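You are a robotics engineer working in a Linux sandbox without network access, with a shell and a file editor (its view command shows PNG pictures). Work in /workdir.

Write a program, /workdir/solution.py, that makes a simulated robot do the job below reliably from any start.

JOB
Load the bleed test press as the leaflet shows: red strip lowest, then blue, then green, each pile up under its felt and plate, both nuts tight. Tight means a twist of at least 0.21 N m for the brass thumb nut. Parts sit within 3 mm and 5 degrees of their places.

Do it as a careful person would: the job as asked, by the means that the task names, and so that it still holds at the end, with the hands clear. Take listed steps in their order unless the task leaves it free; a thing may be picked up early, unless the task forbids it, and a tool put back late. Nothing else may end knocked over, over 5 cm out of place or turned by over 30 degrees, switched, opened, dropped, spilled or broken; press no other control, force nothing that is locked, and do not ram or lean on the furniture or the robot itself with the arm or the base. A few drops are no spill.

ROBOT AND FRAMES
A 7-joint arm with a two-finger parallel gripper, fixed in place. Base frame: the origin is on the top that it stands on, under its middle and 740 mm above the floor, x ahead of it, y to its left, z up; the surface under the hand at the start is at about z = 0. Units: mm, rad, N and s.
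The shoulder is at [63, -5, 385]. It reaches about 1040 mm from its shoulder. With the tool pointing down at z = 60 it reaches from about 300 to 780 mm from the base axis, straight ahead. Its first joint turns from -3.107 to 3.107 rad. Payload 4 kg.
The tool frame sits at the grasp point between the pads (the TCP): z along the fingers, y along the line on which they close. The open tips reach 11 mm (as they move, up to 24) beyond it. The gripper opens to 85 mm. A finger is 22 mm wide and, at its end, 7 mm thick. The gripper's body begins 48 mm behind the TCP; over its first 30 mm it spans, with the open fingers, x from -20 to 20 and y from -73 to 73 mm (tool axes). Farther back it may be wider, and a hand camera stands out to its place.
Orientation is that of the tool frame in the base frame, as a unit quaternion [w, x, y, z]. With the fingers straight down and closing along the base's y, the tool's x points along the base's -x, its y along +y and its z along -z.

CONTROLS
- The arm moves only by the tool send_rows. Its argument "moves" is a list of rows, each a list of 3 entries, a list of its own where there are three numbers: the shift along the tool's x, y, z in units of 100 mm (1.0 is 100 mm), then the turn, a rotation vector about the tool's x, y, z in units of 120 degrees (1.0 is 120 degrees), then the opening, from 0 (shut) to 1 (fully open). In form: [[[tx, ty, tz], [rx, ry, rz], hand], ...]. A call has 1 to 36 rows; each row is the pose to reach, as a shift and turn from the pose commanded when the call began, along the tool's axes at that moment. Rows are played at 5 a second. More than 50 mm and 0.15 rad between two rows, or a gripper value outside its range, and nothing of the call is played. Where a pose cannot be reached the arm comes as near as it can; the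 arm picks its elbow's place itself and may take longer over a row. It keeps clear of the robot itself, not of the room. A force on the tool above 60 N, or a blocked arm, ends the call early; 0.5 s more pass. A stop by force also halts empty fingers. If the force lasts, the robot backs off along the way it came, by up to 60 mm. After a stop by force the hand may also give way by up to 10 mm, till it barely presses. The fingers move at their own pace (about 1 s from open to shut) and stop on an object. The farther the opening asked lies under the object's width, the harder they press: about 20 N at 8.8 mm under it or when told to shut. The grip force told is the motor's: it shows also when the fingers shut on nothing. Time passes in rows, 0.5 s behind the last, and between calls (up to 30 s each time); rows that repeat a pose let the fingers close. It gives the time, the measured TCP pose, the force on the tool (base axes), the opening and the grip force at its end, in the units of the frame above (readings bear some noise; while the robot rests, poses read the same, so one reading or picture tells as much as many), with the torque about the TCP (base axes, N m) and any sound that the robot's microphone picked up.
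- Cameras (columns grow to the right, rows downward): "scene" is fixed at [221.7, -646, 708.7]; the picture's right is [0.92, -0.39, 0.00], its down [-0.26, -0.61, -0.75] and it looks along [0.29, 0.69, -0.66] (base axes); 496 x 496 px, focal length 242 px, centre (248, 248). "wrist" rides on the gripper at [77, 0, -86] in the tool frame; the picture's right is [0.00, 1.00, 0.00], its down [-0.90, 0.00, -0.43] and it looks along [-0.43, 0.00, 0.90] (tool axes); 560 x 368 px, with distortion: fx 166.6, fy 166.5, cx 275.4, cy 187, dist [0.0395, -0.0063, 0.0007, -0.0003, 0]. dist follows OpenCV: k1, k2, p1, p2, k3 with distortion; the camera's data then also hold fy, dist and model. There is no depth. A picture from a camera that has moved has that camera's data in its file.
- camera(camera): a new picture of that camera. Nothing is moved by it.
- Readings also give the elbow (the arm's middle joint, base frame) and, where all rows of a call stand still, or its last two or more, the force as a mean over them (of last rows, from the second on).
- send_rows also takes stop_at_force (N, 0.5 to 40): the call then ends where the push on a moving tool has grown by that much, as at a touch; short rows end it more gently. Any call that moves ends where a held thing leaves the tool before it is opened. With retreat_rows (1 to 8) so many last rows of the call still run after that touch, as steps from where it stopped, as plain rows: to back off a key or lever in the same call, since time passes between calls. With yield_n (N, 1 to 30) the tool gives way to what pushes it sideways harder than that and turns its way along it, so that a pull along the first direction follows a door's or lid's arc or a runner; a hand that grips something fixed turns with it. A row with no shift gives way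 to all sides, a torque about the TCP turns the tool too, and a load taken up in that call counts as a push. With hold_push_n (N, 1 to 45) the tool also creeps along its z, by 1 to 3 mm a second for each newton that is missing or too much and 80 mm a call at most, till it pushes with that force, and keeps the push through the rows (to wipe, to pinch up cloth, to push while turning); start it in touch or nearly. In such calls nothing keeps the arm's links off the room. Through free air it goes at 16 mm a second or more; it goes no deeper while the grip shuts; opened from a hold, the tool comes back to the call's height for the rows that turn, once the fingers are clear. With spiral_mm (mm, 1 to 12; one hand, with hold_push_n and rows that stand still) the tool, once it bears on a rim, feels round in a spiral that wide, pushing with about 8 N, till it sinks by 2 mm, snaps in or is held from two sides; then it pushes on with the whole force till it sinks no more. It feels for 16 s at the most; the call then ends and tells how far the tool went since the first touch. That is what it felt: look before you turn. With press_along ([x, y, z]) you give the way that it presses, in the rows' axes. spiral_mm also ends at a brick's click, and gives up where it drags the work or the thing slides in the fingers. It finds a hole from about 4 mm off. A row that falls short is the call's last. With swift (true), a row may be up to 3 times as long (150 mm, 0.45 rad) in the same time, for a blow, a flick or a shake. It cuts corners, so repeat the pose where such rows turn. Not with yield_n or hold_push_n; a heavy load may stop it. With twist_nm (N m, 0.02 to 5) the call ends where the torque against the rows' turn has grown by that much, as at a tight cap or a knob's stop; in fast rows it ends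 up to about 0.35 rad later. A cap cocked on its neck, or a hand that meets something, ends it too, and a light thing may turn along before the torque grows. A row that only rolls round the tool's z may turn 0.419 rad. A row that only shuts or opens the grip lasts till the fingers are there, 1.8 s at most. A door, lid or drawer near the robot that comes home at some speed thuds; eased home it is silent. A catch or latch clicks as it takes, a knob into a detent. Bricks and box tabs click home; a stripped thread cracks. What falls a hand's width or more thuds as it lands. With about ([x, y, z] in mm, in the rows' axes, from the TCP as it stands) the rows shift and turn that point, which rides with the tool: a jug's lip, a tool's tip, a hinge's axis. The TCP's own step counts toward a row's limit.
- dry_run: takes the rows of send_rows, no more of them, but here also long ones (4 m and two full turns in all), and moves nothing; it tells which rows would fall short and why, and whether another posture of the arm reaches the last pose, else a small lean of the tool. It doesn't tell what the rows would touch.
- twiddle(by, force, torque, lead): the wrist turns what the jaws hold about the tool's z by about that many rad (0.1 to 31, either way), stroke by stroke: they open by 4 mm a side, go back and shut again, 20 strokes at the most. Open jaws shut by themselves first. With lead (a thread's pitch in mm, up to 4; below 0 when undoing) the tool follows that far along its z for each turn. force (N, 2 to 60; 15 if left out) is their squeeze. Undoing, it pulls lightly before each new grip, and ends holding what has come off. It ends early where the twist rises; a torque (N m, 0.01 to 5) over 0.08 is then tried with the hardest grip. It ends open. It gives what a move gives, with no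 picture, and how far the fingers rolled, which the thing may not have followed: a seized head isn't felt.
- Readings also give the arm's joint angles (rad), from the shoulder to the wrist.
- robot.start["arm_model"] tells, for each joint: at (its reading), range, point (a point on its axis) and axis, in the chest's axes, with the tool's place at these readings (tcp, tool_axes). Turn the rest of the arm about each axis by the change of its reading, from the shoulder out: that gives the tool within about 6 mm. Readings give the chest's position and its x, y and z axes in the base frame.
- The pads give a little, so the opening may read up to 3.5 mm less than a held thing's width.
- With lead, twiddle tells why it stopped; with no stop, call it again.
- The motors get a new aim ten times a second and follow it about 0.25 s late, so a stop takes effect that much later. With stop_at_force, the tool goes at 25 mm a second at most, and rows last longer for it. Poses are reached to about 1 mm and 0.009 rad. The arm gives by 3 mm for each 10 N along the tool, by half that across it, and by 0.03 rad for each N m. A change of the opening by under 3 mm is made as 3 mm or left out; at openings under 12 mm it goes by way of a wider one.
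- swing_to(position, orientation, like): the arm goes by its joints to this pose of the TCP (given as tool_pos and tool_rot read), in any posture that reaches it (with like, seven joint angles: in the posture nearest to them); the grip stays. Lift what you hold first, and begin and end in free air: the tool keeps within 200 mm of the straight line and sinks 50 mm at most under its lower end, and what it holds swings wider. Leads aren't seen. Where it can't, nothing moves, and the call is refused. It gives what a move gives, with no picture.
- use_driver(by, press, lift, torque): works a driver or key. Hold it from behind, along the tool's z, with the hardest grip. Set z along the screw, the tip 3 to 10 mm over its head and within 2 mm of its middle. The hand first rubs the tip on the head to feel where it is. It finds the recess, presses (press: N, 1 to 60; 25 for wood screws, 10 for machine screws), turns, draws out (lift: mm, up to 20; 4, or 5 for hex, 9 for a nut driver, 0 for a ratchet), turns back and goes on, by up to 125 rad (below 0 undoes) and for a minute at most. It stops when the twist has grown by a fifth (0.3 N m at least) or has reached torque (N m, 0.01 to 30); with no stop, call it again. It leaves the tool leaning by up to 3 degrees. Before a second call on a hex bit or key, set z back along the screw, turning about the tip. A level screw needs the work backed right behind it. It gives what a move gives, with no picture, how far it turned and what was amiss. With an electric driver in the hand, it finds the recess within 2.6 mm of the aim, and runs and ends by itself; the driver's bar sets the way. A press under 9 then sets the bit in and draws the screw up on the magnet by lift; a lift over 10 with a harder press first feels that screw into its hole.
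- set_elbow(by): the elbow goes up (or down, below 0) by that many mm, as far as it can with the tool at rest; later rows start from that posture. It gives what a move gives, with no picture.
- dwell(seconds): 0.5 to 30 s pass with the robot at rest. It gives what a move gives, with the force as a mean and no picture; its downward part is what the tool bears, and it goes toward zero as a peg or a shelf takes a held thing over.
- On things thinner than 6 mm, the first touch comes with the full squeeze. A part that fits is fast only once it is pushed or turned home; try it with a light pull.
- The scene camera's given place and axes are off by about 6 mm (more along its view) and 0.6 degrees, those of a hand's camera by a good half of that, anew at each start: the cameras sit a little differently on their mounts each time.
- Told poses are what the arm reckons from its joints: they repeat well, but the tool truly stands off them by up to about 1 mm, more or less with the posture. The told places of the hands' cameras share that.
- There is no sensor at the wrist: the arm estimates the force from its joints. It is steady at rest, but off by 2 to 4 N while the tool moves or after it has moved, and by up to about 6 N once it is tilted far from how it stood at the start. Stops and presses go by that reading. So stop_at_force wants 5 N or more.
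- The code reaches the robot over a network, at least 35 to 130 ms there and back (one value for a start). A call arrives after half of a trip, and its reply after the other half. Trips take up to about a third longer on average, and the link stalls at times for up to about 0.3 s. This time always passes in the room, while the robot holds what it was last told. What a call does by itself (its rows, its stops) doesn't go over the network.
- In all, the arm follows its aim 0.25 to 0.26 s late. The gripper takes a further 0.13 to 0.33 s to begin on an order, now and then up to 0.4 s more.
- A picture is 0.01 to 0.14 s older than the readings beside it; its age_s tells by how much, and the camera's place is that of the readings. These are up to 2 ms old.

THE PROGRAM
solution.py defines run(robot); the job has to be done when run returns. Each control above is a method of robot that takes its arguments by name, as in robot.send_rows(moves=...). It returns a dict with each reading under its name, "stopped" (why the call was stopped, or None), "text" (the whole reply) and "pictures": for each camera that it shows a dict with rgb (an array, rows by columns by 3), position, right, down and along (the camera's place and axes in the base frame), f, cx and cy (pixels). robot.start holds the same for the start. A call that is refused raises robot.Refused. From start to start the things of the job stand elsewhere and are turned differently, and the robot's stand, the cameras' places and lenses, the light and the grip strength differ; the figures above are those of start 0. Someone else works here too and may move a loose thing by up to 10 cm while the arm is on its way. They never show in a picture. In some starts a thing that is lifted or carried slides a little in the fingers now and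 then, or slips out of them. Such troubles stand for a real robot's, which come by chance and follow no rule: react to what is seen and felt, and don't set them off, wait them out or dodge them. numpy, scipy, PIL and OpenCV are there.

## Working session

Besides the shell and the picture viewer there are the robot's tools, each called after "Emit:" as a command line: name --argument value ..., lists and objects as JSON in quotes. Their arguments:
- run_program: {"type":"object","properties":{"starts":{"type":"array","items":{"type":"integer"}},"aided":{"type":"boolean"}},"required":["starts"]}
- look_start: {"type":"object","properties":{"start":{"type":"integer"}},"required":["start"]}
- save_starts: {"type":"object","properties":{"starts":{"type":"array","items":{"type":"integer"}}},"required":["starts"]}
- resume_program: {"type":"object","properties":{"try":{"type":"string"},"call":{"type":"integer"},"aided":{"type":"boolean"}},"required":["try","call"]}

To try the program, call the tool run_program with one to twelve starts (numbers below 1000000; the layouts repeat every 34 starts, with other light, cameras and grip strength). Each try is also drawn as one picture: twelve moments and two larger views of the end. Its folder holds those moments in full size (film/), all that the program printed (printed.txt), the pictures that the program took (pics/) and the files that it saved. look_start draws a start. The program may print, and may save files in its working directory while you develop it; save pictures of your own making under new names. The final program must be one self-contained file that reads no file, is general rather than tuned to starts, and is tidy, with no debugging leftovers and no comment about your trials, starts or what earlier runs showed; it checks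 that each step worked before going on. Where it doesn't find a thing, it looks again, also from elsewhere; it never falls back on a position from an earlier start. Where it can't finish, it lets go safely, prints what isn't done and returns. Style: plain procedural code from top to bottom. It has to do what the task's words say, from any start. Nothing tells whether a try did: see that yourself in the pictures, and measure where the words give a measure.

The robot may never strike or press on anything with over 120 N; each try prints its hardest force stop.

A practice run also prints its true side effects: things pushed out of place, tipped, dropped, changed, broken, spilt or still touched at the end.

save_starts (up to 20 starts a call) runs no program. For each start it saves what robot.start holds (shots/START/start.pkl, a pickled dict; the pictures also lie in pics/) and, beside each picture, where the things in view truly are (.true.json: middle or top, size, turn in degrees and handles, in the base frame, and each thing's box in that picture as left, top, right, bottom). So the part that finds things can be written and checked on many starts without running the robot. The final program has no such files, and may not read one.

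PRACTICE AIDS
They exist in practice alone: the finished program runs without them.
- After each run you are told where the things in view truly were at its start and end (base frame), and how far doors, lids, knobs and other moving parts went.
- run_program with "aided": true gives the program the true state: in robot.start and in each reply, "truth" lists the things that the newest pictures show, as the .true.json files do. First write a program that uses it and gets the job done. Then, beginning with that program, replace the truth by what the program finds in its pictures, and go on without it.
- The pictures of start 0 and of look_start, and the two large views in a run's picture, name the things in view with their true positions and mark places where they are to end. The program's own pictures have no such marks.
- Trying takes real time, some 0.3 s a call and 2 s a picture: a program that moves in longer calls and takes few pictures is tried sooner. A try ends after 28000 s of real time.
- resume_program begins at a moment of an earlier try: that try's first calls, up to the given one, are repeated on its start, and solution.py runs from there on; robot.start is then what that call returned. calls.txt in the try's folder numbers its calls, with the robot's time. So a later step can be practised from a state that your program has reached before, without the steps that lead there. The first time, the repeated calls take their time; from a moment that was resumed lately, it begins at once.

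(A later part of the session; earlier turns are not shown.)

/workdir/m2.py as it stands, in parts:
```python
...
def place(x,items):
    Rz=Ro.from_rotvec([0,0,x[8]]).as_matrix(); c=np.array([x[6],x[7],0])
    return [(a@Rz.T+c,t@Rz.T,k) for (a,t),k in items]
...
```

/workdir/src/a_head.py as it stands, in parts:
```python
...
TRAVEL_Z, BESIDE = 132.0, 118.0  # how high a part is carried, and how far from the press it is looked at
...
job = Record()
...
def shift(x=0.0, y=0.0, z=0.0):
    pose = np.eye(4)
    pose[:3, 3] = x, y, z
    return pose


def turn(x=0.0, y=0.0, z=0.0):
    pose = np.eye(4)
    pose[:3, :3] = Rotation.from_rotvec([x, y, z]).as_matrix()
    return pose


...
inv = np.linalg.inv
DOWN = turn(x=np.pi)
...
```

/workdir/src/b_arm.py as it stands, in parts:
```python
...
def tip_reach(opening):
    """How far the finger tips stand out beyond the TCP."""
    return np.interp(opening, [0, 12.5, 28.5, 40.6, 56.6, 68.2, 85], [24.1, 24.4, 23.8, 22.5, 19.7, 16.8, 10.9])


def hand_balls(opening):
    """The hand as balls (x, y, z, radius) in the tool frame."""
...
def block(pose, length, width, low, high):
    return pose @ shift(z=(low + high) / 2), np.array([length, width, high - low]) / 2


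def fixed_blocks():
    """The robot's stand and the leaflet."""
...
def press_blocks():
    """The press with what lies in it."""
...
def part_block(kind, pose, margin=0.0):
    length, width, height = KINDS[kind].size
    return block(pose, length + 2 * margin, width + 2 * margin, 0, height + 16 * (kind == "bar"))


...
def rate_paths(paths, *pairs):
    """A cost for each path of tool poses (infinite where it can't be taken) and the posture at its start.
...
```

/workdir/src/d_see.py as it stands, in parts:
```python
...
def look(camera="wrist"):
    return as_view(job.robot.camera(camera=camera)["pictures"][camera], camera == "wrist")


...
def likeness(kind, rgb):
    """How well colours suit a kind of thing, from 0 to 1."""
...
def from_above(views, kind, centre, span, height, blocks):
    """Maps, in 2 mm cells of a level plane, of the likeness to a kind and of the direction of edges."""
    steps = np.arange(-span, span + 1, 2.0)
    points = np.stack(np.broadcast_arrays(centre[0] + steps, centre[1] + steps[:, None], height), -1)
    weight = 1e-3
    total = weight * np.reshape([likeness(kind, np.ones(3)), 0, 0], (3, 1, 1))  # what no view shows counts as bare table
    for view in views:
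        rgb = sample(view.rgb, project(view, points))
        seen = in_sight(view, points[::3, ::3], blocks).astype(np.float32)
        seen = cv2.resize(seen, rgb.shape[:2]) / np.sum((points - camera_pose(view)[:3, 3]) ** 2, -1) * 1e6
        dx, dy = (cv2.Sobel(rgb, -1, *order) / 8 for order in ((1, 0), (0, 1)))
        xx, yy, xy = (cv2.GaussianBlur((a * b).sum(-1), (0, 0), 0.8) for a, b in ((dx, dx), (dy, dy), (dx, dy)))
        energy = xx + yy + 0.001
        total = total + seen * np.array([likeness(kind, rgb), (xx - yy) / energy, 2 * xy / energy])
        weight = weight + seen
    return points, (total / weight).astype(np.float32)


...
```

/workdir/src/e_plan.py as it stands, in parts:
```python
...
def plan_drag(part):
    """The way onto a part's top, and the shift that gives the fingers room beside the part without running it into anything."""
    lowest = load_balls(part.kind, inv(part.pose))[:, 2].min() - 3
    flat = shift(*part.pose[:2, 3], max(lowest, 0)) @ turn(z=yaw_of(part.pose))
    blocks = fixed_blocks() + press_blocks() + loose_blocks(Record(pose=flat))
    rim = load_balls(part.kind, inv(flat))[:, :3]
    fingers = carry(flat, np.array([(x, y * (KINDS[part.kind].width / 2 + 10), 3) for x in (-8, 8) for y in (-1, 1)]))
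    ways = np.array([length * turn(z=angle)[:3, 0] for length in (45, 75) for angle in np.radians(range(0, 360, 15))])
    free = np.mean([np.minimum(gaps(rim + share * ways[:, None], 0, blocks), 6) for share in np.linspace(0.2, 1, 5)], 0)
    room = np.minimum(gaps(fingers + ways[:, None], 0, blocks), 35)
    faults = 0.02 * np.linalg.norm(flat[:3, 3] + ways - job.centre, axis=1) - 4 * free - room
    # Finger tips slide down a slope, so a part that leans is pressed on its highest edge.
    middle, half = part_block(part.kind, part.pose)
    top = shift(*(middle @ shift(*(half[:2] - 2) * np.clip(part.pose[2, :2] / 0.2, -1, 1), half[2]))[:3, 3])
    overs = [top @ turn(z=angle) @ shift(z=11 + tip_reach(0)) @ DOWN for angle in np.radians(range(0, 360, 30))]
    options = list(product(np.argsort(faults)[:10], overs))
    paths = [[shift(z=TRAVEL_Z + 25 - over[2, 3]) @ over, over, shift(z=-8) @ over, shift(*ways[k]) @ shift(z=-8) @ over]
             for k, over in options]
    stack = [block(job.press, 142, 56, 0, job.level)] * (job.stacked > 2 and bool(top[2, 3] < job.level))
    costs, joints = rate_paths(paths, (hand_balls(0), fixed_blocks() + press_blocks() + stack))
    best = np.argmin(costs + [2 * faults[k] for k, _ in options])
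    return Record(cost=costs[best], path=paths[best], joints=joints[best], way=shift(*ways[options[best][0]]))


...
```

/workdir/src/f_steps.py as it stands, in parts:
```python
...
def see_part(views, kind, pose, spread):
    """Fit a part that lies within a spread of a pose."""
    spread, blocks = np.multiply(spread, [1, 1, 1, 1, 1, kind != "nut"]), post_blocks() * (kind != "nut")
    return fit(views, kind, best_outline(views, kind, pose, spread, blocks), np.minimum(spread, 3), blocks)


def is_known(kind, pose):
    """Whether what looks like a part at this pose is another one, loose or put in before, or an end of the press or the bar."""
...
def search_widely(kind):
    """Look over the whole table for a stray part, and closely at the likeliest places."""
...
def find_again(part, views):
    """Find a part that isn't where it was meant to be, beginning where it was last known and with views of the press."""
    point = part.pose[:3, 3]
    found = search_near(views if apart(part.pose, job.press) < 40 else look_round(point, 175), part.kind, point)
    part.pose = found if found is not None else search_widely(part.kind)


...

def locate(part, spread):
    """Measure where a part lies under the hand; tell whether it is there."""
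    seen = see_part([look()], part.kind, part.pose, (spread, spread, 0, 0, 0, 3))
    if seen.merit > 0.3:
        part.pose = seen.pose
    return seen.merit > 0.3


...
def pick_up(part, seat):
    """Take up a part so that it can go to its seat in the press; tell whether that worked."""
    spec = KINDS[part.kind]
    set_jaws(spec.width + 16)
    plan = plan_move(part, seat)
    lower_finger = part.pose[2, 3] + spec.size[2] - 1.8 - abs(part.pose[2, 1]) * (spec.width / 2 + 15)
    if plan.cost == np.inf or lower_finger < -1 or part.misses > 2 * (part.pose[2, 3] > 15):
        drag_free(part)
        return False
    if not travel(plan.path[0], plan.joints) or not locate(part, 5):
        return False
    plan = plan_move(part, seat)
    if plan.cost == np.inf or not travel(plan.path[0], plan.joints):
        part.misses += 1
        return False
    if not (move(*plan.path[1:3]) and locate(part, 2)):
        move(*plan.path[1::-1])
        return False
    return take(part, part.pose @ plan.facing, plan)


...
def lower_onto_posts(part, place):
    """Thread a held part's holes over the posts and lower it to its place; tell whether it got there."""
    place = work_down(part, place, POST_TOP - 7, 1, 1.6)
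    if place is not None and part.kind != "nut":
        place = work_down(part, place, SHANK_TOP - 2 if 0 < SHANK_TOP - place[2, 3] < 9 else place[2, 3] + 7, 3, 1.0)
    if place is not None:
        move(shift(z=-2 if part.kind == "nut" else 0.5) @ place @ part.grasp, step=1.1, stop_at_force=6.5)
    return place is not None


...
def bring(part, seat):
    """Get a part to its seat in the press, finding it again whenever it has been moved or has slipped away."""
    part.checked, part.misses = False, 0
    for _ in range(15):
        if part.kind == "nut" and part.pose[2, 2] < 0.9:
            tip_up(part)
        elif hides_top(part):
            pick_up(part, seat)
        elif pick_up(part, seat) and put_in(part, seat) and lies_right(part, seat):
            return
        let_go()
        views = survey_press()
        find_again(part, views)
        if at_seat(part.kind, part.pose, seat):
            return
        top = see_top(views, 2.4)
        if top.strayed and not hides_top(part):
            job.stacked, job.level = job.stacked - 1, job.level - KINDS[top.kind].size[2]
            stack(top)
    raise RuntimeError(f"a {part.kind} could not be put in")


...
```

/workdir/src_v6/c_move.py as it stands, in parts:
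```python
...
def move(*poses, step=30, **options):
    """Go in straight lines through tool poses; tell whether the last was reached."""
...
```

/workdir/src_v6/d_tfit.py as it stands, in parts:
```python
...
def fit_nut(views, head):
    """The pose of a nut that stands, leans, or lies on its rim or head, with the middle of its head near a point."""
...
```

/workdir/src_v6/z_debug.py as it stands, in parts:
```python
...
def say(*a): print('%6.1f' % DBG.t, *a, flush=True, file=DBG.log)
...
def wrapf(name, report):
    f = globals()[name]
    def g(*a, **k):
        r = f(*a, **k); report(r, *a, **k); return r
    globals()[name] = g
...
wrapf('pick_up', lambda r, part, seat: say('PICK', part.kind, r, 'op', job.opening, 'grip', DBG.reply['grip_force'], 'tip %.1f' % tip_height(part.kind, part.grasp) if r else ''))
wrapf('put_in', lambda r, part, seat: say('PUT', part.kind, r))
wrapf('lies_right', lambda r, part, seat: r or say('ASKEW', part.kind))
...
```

```bash
cd /workdir && grep -n "nut\|NUT\|DROP\|PUT\|STOP" runs/031_start45/log.txt | tail -60 | cut -c1-200; echo; grep "fit locate nut" runs/02[3-9]*/log.txt runs/03*/log.txt | awk '$NF>20' | cut -c1-200
```

```text
12:  64.3   spot nut 0.92(341,357) 0.87(433,121) 0.08(63,123) 0.08(491,-196) 0.07(467,-134)
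20: 107.8 DROP red strip down u 0.95 (429.3 248.8 44.8 y0.1 t0.0)
34: 157.9   STOP stopped in row 13: the force on the tool changed by as much  (428.5 248.4 37.5 y-0.3 t0.5) F [1.8, 0.5, 3.1] T -0.15 op 56.1  ['feel_to', 'take']
41: 181.4   STOP stopped in row 8: the force on the tool changed by as much a (430.0 249.9 44.3 y-0.1 t0.5) F [1.6, 0.5, 1.3] T -0.2 op 40.1  ['lower_between_posts', 'put_in']
42: 184.4 PUT red strip True
58: 220.2 PUT felt True
74: 257.0   STOP stopped in row 12: the force on the tool changed by as much  (429.4 250.3 90.5 y-0.2 t0.7) F [2.4, 1.3, 0.9] T -0.18 op 56.1  ['feel_to', 'work_down']
75: 263.1   STOP stopped in row 6: the force on the tool changed by as much a (429.5 249.8 52.5 y0.3 t1.2) F [0.9, 2.4, 1.4] T -0.06 op 56.1  ['lower_onto_posts', 'put_in']
76: 266.2 PUT plate True
87: 305.6 PUT blue strip True
102: 345.7 PUT felt True
112: 370.3 DROP plate cross u 0.19 (428.9 153.9 132.0 y0.1 t0.1)
141: 526.5   STOP stopped in row 12: the force on the tool changed by as much  (490.6 146.6 28.5 y-16.6 t19.4) F [-0.4, -0.9, 3.2] T -0.13 op 72.1  ['feel_to', 'take']
142: 529.2   STOP stopped in row 6: the force on the tool changed by as much a (492.0 149.0 26.0 y-16.6 t18.7) F [0.1, 0.3, 1.0] T -0.07 op 72.4  ['feel_to', 'take']
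157: 603.3   STOP stopped in row 9: the force on the tool changed by as much a (457.6 147.6 41.4 y29.9 t0.4) F [1.1, 1.8, 0.4] T -0.16 op 0.0  ['drag_free', 'g']
174: 676.6   STOP stopped in row 14: the force on the tool changed by as much  (487.3 141.7 15.2 y-28.9 t0.2) F [1.3, 0.8, 2.4] T -0.11 op 72.4  ['feel_to', 'take']
182: 705.5 PUT plate True
189: 728.1 DROP green strip swing u 0.41 (534.4 119.7 132.4 y-0.6 t0.1)
209: 811.7 PUT green strip True
222: 849.4 PUT felt True
235: 886.2 PUT plate True
240: 902.3   STOP stopped in row 6: the held thing left the tool; the commande (460.7 337.9 123.1 y4.4 t0.2) F [0.6, -0.7, 1.2] T -0.13 op 0.0  ['take', 'g']
255: 978.4 DROP bar down u 0.67 (428.4 249.4 120.6 y0.1 t0.1)
264:1002.7 PLAN nut cost 0 lean -0 along 0 side 0 (341.8 358.0 0.0 y0.0 t0.0)
265:1002.7 PLAN nut cost 0 lean -0 along 0 side 0 (433.8 122.0 0.0 y0.0 t0.0)
266:1009.6 PLAN nut cost 0 lean -0 along 0 side 0 (341.8 358.0 0.0 y0.0 t0.0)
267:1016.5   fit locate nut v 112 (341.1 359.6 0.0 y0.0 t0.0) s0.69 m0.69 err[-0.9 -0.4 z0.0 y0.0] tilt 0
268:1016.5 PLAN nut cost 0 lean -0 along 0 side 0 (341.1 359.6 0.0 y0.0 t0.0)
269:1019.5   fit locate nut v 113 (341.8 360.3 0.0 y0.0 t0.0) s0.94 m0.94 err[-0.2 0.3 z0.0 y0.0] tilt 0
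270:1027.8 PICK nut True op 27.9 grip 27.6 tip 3.6
271:1030.3   fit measure_hold nut v 114 (488.1 131.1 133.6 y-0.0 t0.3) s0.94 m0.94 err[1.1 0.1 z1.6 y0.0] tilt 0
272:1030.3   fit measure_hold nut v 114 (488.2 131.1 133.7 y-0.0 t0.5) s0.94 m0.94 err[1.2 0.1 z1.7 y0.0] tilt 0
273:1030.3   fit measure_hold nut v 114 (488.3 131.1 133.8 y-0.0 t0.5) s0.94 m0.94 err[1.3 0.1 z1.8 y0.0] tilt 0
276:1038.0   STOP stopped in row 16: the force on the tool changed by as much  (487.9 249.8 128.3 y0.1 t0.2) F [4.3, -0.5, 0.7] T -0.06 op 27.9  ['feel_to', 'work_down']
277:1043.3   STOP stopped in row 11: the force on the tool changed by as much  (488.1 249.6 122.5 y-0.0 t0.3) F [1.8, -1.1, 0.6] T -0.07 op 27.5  ['lower_onto_posts', 'put_in']
278:1045.9 PUT nut True
279:1047.4 PLAN nut cost 0 lean -0 along 0 side 0 (433.8 122.0 0.0 y0.0 t0.0)
280:1050.3   fit locate nut v 115 (433.6 122.2 0.0 y0.0 t0.0) s0.89 m0.89 err[-0.4 1.2 z-3.0 y0.0] tilt 45
281:1050.3 PLAN nut cost 0 lean -0 along 0 side 0 (433.6 122.2 0.0 y0.0 t0.0)
282:1053.2   fit locate nut v 116 (432.8 122.1 0.0 y0.0 t0.0) s0.50 m0.50 err[-1.2 1.1 z-3.0 y0.0] tilt 45
283:1062.3 PICK nut True op 29.2 grip 29.7 tip 2.9
284:1065.0   fit measure_hold nut v 117 (372.8 131.8 134.5 y0.1 t3.4) s0.67 m0.67 err[1.3 0.8 z-0.5 y0.0] tilt 46
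285:1065.0   fit measure_hold nut v 117 (372.7 131.8 135.4 y0.0 t8.1) s0.75 m0.75 err[1.8 1.0 z0.4 y0.0] tilt 46
286:1065.0   fit measure_hold nut v 117 (372.5 131.8 135.8 y-0.1 t10.8) s0.62 m0.62 err[1.8 1.0 z0.7 y0.0] tilt 46
289:1074.4   STOP stopped in row 13: the force on the tool changed by as much  (372.3 248.9 136.4 y0.1 t0.9) F [0.8, -0.4, 0.1] T -0.01 op 29.2  ['feel_to', 'work_down']
290:1077.5   STOP stopped in row 8: the force on the tool changed by as much a (372.9 250.1 136.0 y0.0 t0.6) F [2.5, 0.8, 0.7] T -0.07 op 29.2  ['feel_to', 'work_down']
291:1084.2   STOP stopped in row 9: the force on the tool changed by as much a (374.6 249.5 134.5 y0.0 t0.5) F [0.9, -0.3, -0.8] T -0.13 op 29.2  ['feel_to', 'work_down']
292:1087.2   STOP stopped in row 7: the force on the tool changed by as much a (374.5 249.7 134.8 y-0.0 t0.4) F [2.0, 0.7, 0.7] T -0.18 op 29.2  ['feel_to', 'work_down']
293:1093.2   STOP stopped in row 5: the force on the tool changed by as much a (371.5 248.1 137.2 y-0.3 t0.7) F [0.8, -0.4, 0.9] T -0.19 op 28.9  ['feel_to', 'work_down']
294:1096.1   STOP stopped in row 8: the force on the tool changed by as much a (371.3 248.8 137.1 y0.1 t0.6) F [2.4, 0.2, 1.7] T -0.21 op 28.9  ['feel_to', 'work_down']
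295:1103.1   STOP stopped in row 11: the force on the tool changed by as much  (373.0 250.7 134.7 y-0.0 t0.7) F [0.9, 1.1, 0.8] T -0.17 op 28.9  ['feel_to', 'work_down']
296:1106.2   STOP stopped in row 8: the force on the tool changed by as much a (373.1 251.7 134.5 y0.0 t0.6) F [3.6, 1.3, 0.7] T -0.06 op 28.9  ['feel_to', 'work_down']
297:1111.8   STOP stopped in row 4: the force on the tool changed by as much a (370.7 247.3 137.2 y0.0 t0.8) F [1.4, -0.5, 1.8] T -0.21 op 28.9  ['feel_to', 'work_down']
298:1114.8   STOP stopped in row 8: the force on the tool changed by as much a (371.0 247.3 137.2 y0.0 t0.6) F [0.1, -0.2, 1.4] T -0.16 op 28.9  ['feel_to', 'work_down']
300:1117.7   fit measure_hold nut v 118 (371.5 131.6 131.0 y0.0 t1.5) s0.50 m0.50 err[0.2 1.8 z-6.0 y0.0] tilt 62
301:1117.7   fit measure_hold nut v 118 (372.0 131.1 136.5 y0.0 t4.9) s0.50 m0.50 err[1.7 1.0 z-0.5 y0.0] tilt 62
302:1117.7   fit measure_hold nut v 118 (370.5 131.0 136.7 y-0.1 t13.1) s0.57 m0.57 err[1.4 1.0 z-0.5 y0.0] tilt 62
305:1127.9   STOP stopped in row 16: the force on the tool changed by as much  (374.0 249.9 134.3 y0.0 t0.4) F [4.6, 1.9, 0.3] T -0.1 op 28.9  ['feel_to', 'work_down']
306:1131.9   STOP stopped in row 5: the force on the tool changed by as much a (373.9 249.5 134.3 y-0.1 t0.5) F [2.5, 2.0, 0.5] T -0.09 op 28.9  ['lower_onto_posts', 'put_in']
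307:1134.4 PUT nut True

runs/025_start3/log.txt: 528.8   fit locate nut v 57 (376.9 44.7 0.0 y-1.5 t0.0) s0.78 m0.78 err[1.9 0.7 z0.0 y0.0] tilt 180
runs/025_start3/log.txt: 531.7   fit locate nut v 58 (378.4 46.2 0.0 y-1.5 t0.0) s0.78 m0.78 err[3.4 2.3 z0.0 y0.0] tilt 180
runs/025_start3/log.txt: 813.2   fit locate nut v 83 (300.4 46.1 0.0 y-0.1 t0.0) s0.61 m0.61 err[0.4 0.1 z0.0 y0.0] tilt 180
runs/025_start3/log.txt: 816.7   fit locate nut v 84 (305.0 43.4 0.0 y-0.1 t0.0) s0.78 m0.78 err[5.0 -2.6 z0.0 y0.0] tilt 180
runs/031_start45/log.txt:1050.3   fit locate nut v 115 (433.6 122.2 0.0 y0.0 t0.0) s0.89 m0.89 err[-0.4 1.2 z-3.0 y0.0] tilt 45
runs/031_start45/log.txt:1053.2   fit locate nut v 116 (432.8 122.1 0.0 y0.0 t0.0) s0.50 m0.50 err[-1.2 1.1 z-3.0 y0.0] tilt 45
runs/031_start49/log.txt: 795.8   fit locate nut v 87 (406.6 107.5 0.0 y0.0 t0.0) s0.72 m0.72 err[-0.4 -1.5 z-3.0 y0.0] tilt 46
runs/031_start49/log.txt: 798.4   fit locate nut v 88 (405.4 108.7 0.0 y0.0 t0.0) s0.56 m0.56 err[-1.6 -0.3 z-3.0 y0.0] tilt 46
```

```bash
cd /workdir && cp -r src src_v7 && python3 - <<'EOF'
import re
def sub(path, old, new):
    s=open(path).read(); assert s.count(old)==1,(path,old,s.count(old)); open(path,'w').write(s.replace(old,new))
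sub('src/d_see.py','''    weight = 1e-3
    total = weight * np.reshape([likeness(kind, np.ones(3)), 0, 0], (3, 1, 1))  # what no view shows counts as bare table
''','''    weight = np.full(points.shape[:2], 1e-3)
    total = np.multiply.outer([likeness(kind, np.ones(3)), 0, 0], weight)  # what no view shows counts as bare table
''')
sub('src/f_steps.py','''def locate(part, spread):
    """Measure where a part lies under the hand; tell whether it is there."""
    seen = see_part([look()], part.kind, part.pose, (spread, spread, 0, 0, 0, 3))
    if seen.merit > 0.3:
        part.pose = seen.pose
    return seen.merit > 0.3
''','''def locate(part, spread, least=0.3):
    """Measure where a part lies under the hand; tell whether it is there."""
    seen = see_part([look()], part.kind, part.pose, (spread, spread, 0, 0, 0, 3))
    if seen.merit > least:
        part.pose = seen.pose
    return seen.merit > least
''')
sub('src/f_steps.py','''    if not (move(*plan.path[1:3]) and locate(part, 2)):
''','''    # A nut that has toppled where it stood still looks much the same from above.
    if not (move(*plan.path[1:3]) and locate(part, 2, 0.62 if part.kind == "nut" and not part.sought else 0.3)):
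''')
sub('src/f_steps.py','''    part.pose = found if found is not None else search_widely(part.kind)
''','''    part.pose, part.sought = found if found is not None else search_widely(part.kind), True
''')
sub('src/f_steps.py','''    part.checked, part.misses = False, 0
''','''    part.checked, part.sought, part.misses = False, False, 0
''')
sub('src/f_steps.py','''    if place is not None:
        move(shift(z=-2 if part.kind == "nut" else 0.5) @ place @ part.grasp, step=1.1, stop_at_force=6.5)
    return place is not None
''','''    if place is None:
        return False
    move(shift(z=-2 if part.kind == "nut" else 0.5) @ place @ part.grasp, step=1.1, stop_at_force=6.5)
    return (job.tool @ inv(part.grasp))[2, 3] < place[2, 3] + (5.5 if part.kind == "nut" else 8)
''')
sub('src/e_plan.py','''    # Finger tips slide down a slope, so a part that leans is pressed on its highest edge.
    middle, half = part_block(part.kind, part.pose)
    top = shift(*(middle @ shift(*(half[:2] - 2) * np.clip(part.pose[2, :2] / 0.2, -1, 1), half[2]))[:3, 3])
    overs = [top @ turn(z=angle) @ shift(z=11 + tip_reach(0)) @ DOWN for angle in np.radians(range(0, 360, 30))]
    options = list(product(np.argsort(faults)[:10], overs))
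    paths = [[shift(z=TRAVEL_Z + 25 - over[2, 3]) @ over, over, shift(z=-8) @ over, shift(*ways[k]) @ shift(z=-8) @ over]
             for k, over in options]
    stack = [block(job.press, 142, 56, 0, job.level)] * (job.stacked > 2 and bool(top[2, 3] < job.level))
    costs, joints = rate_paths(paths, (hand_balls(0), fixed_blocks() + press_blocks() + stack))
    best = np.argmin(costs + [2 * faults[k] for k, _ in options])
    return Record(cost=costs[best], path=paths[best], joints=joints[best], way=shift(*ways[options[best][0]]))
''','''    # Finger tips slide down a slope, so a part that leans is pressed as near to its highest edge as the hand gets.
    middle, half = part_block(part.kind, part.pose)
    for share in (1, 0.5, 0):
        top = shift(*(middle @ shift(*share * (half[:2] - 2) * np.clip(part.pose[2, :2] / 0.2, -1, 1), half[2]))[:3, 3])
        overs = [top @ turn(z=angle) @ shift(z=11 + tip_reach(0)) @ DOWN for angle in np.radians(range(0, 360, 30))]
        options = list(product(np.argsort(faults)[:10], overs))
        paths = [[shift(z=TRAVEL_Z + 25 - over[2, 3]) @ over, over, shift(z=-8) @ over, shift(*ways[k]) @ shift(z=-8) @ over]
                 for k, over in options]
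        stack = [block(job.press, 142, 56, 0, job.level)] * (job.stacked > 2 and bool(top[2, 3] < job.level))
        costs, joints = rate_paths(paths, (hand_balls(0), fixed_blocks() + press_blocks() + stack))
        best = np.argmin(costs + [2 * faults[k] for k, _ in options])
        if costs[best] < np.inf:
            break
    return Record(cost=costs[best], path=paths[best], joints=joints[best], way=shift(*ways[options[best][0]]))
''')
sub('src/z_debug.py','''wrapf('put_in',''','''wrapf('lower_onto_posts', lambda r, part, place: say('LOWERED', part.kind, r, '%.1f' % ((job.tool @ inv(part.grasp))[2, 3] - place[2, 3])))
wrapf('put_in',''')
EOF
./build.sh; grep -n "views\b" src/f_steps.py | head -50
```

```text
1447 solution.py
11:    views = []
14:            views.append(look())
15:    return views
26:def find_work_area(views):
28:    spots = [spot(views, kind, job.tool[:3, 3], 600, KINDS[kind].rest, fixed_blocks())[0] for kind in ("green strip", "plate")]
34:def seat_camera(views):
36:    bright = np.sort([view.rgb for view in views], 0)[-2]
37:    fingers = Record(**{**vars(views[0]), "rgb": bright, "pose": np.eye(4), "opening": None})
46:    """Find the press and the leaflet, and fit the hand camera's seat on the press. Give the views taken."""
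48:    views = [as_view(start["scene"], False), as_view(start["wrist"], True)]
52:        job.centre = find_work_area(views)
67:        views = high + [look("scene")]
77:def take_stock(views):
82:        for score, pose in spot(views, kind, job.centre, 470, KINDS[kind].rest, fixed_blocks(), count + 3):
92:def see_press(views, pose, hidden=()):
94:    return fit(views, "press", pose, (3, 3, 0, 0, 0, 2), stack + list(hidden))
106:    """Measure the press anew from all sides, wherever it has been moved to. Give the views taken."""
110:        views = look_round(job.centre, 175)
111:        seen = see_press(views, job.press)
114:            return views
115:        views += look_round(job.centre, 300)
116:        fits = [see_press(views, facing_like("press", pose, job.press)) for _, pose in spot(views, "press", job.centre, 160, 0, (), 3)]
122:def see_part(views, kind, pose, spread):
125:    return fit(views, kind, best_outline(views, kind, pose, spread, blocks), np.minimum(spread, 3), blocks)
139:def search_nut(views, point):
141:    spots = [found for z in range(-12, 96, 3) for found in spot(views, "nut", point, 130, z, fixed_blocks(), 3)]
147:    views = [view for view in views if in_sight(view, head[None], fixed_blocks())[0]]
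151:        views += [look()] * 2 if move(*plan.path[1:3]) else []
153:    pose = fit_nut(views, head)
157:def search_near(views, kind, point):
160:        return search_nut(views, point)
162:    spots = [found for z in undersides for found in spot(views, kind, point, 130, z, fixed_blocks(), 3)]
164:    fits = [see_part(views, kind, pose, (3, 3, 4, 8, 6, 3)) for _, pose in spots[:12]]
171:    flat = see_part(views, kind, shift(*leaning.pose[:2, 3], bed) @ turn(z=yaw_of(leaning.pose)), (2, 2, 0, 0, 0, 2))
177:    views = look_round(job.centre, 320) + look_about() + [look("scene")]
178:    spots = [found for z in (0, 17) for found in spot(views, kind, job.centre, 470, z, fixed_blocks(), 6)]
189:def find_again(part, views):
190:    """Find a part that isn't where it was meant to be, beginning where it was last known and with views of the press."""
192:    found = search_near(views if apart(part.pose, job.press) < 40 else look_round(point, 175), part.kind, point)
203:def see_top(views, within):
209:    seen = see_part(views, kind, job.press @ seat, (4, 4, 0, 0, 0, 4))
440:        views = survey_press()
441:        find_again(part, views)
444:        top = see_top(views, 2.4)
```

```bash
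cd /workdir && python3 - <<'EOF'
def sub(path, old, new):
    s=open(path).read(); assert s.count(old)==1,(path,old,s.count(old)); open(path,'w').write(s.replace(old,new))
sub('src/f_steps.py','''    pose = fit_nut(views, head)
    return None if is_known("nut", pose) else pose
''','''    pose = fit_nut(views, head) if views else pose
    return None if is_known("nut", pose) else pose
''')
EOF
./build.sh; du -sh runs; df -h . | tail -1
```

```text
1447 solution.py
5.6G	runs
/dev/vda        252G  7.1G   75G   9% /
```

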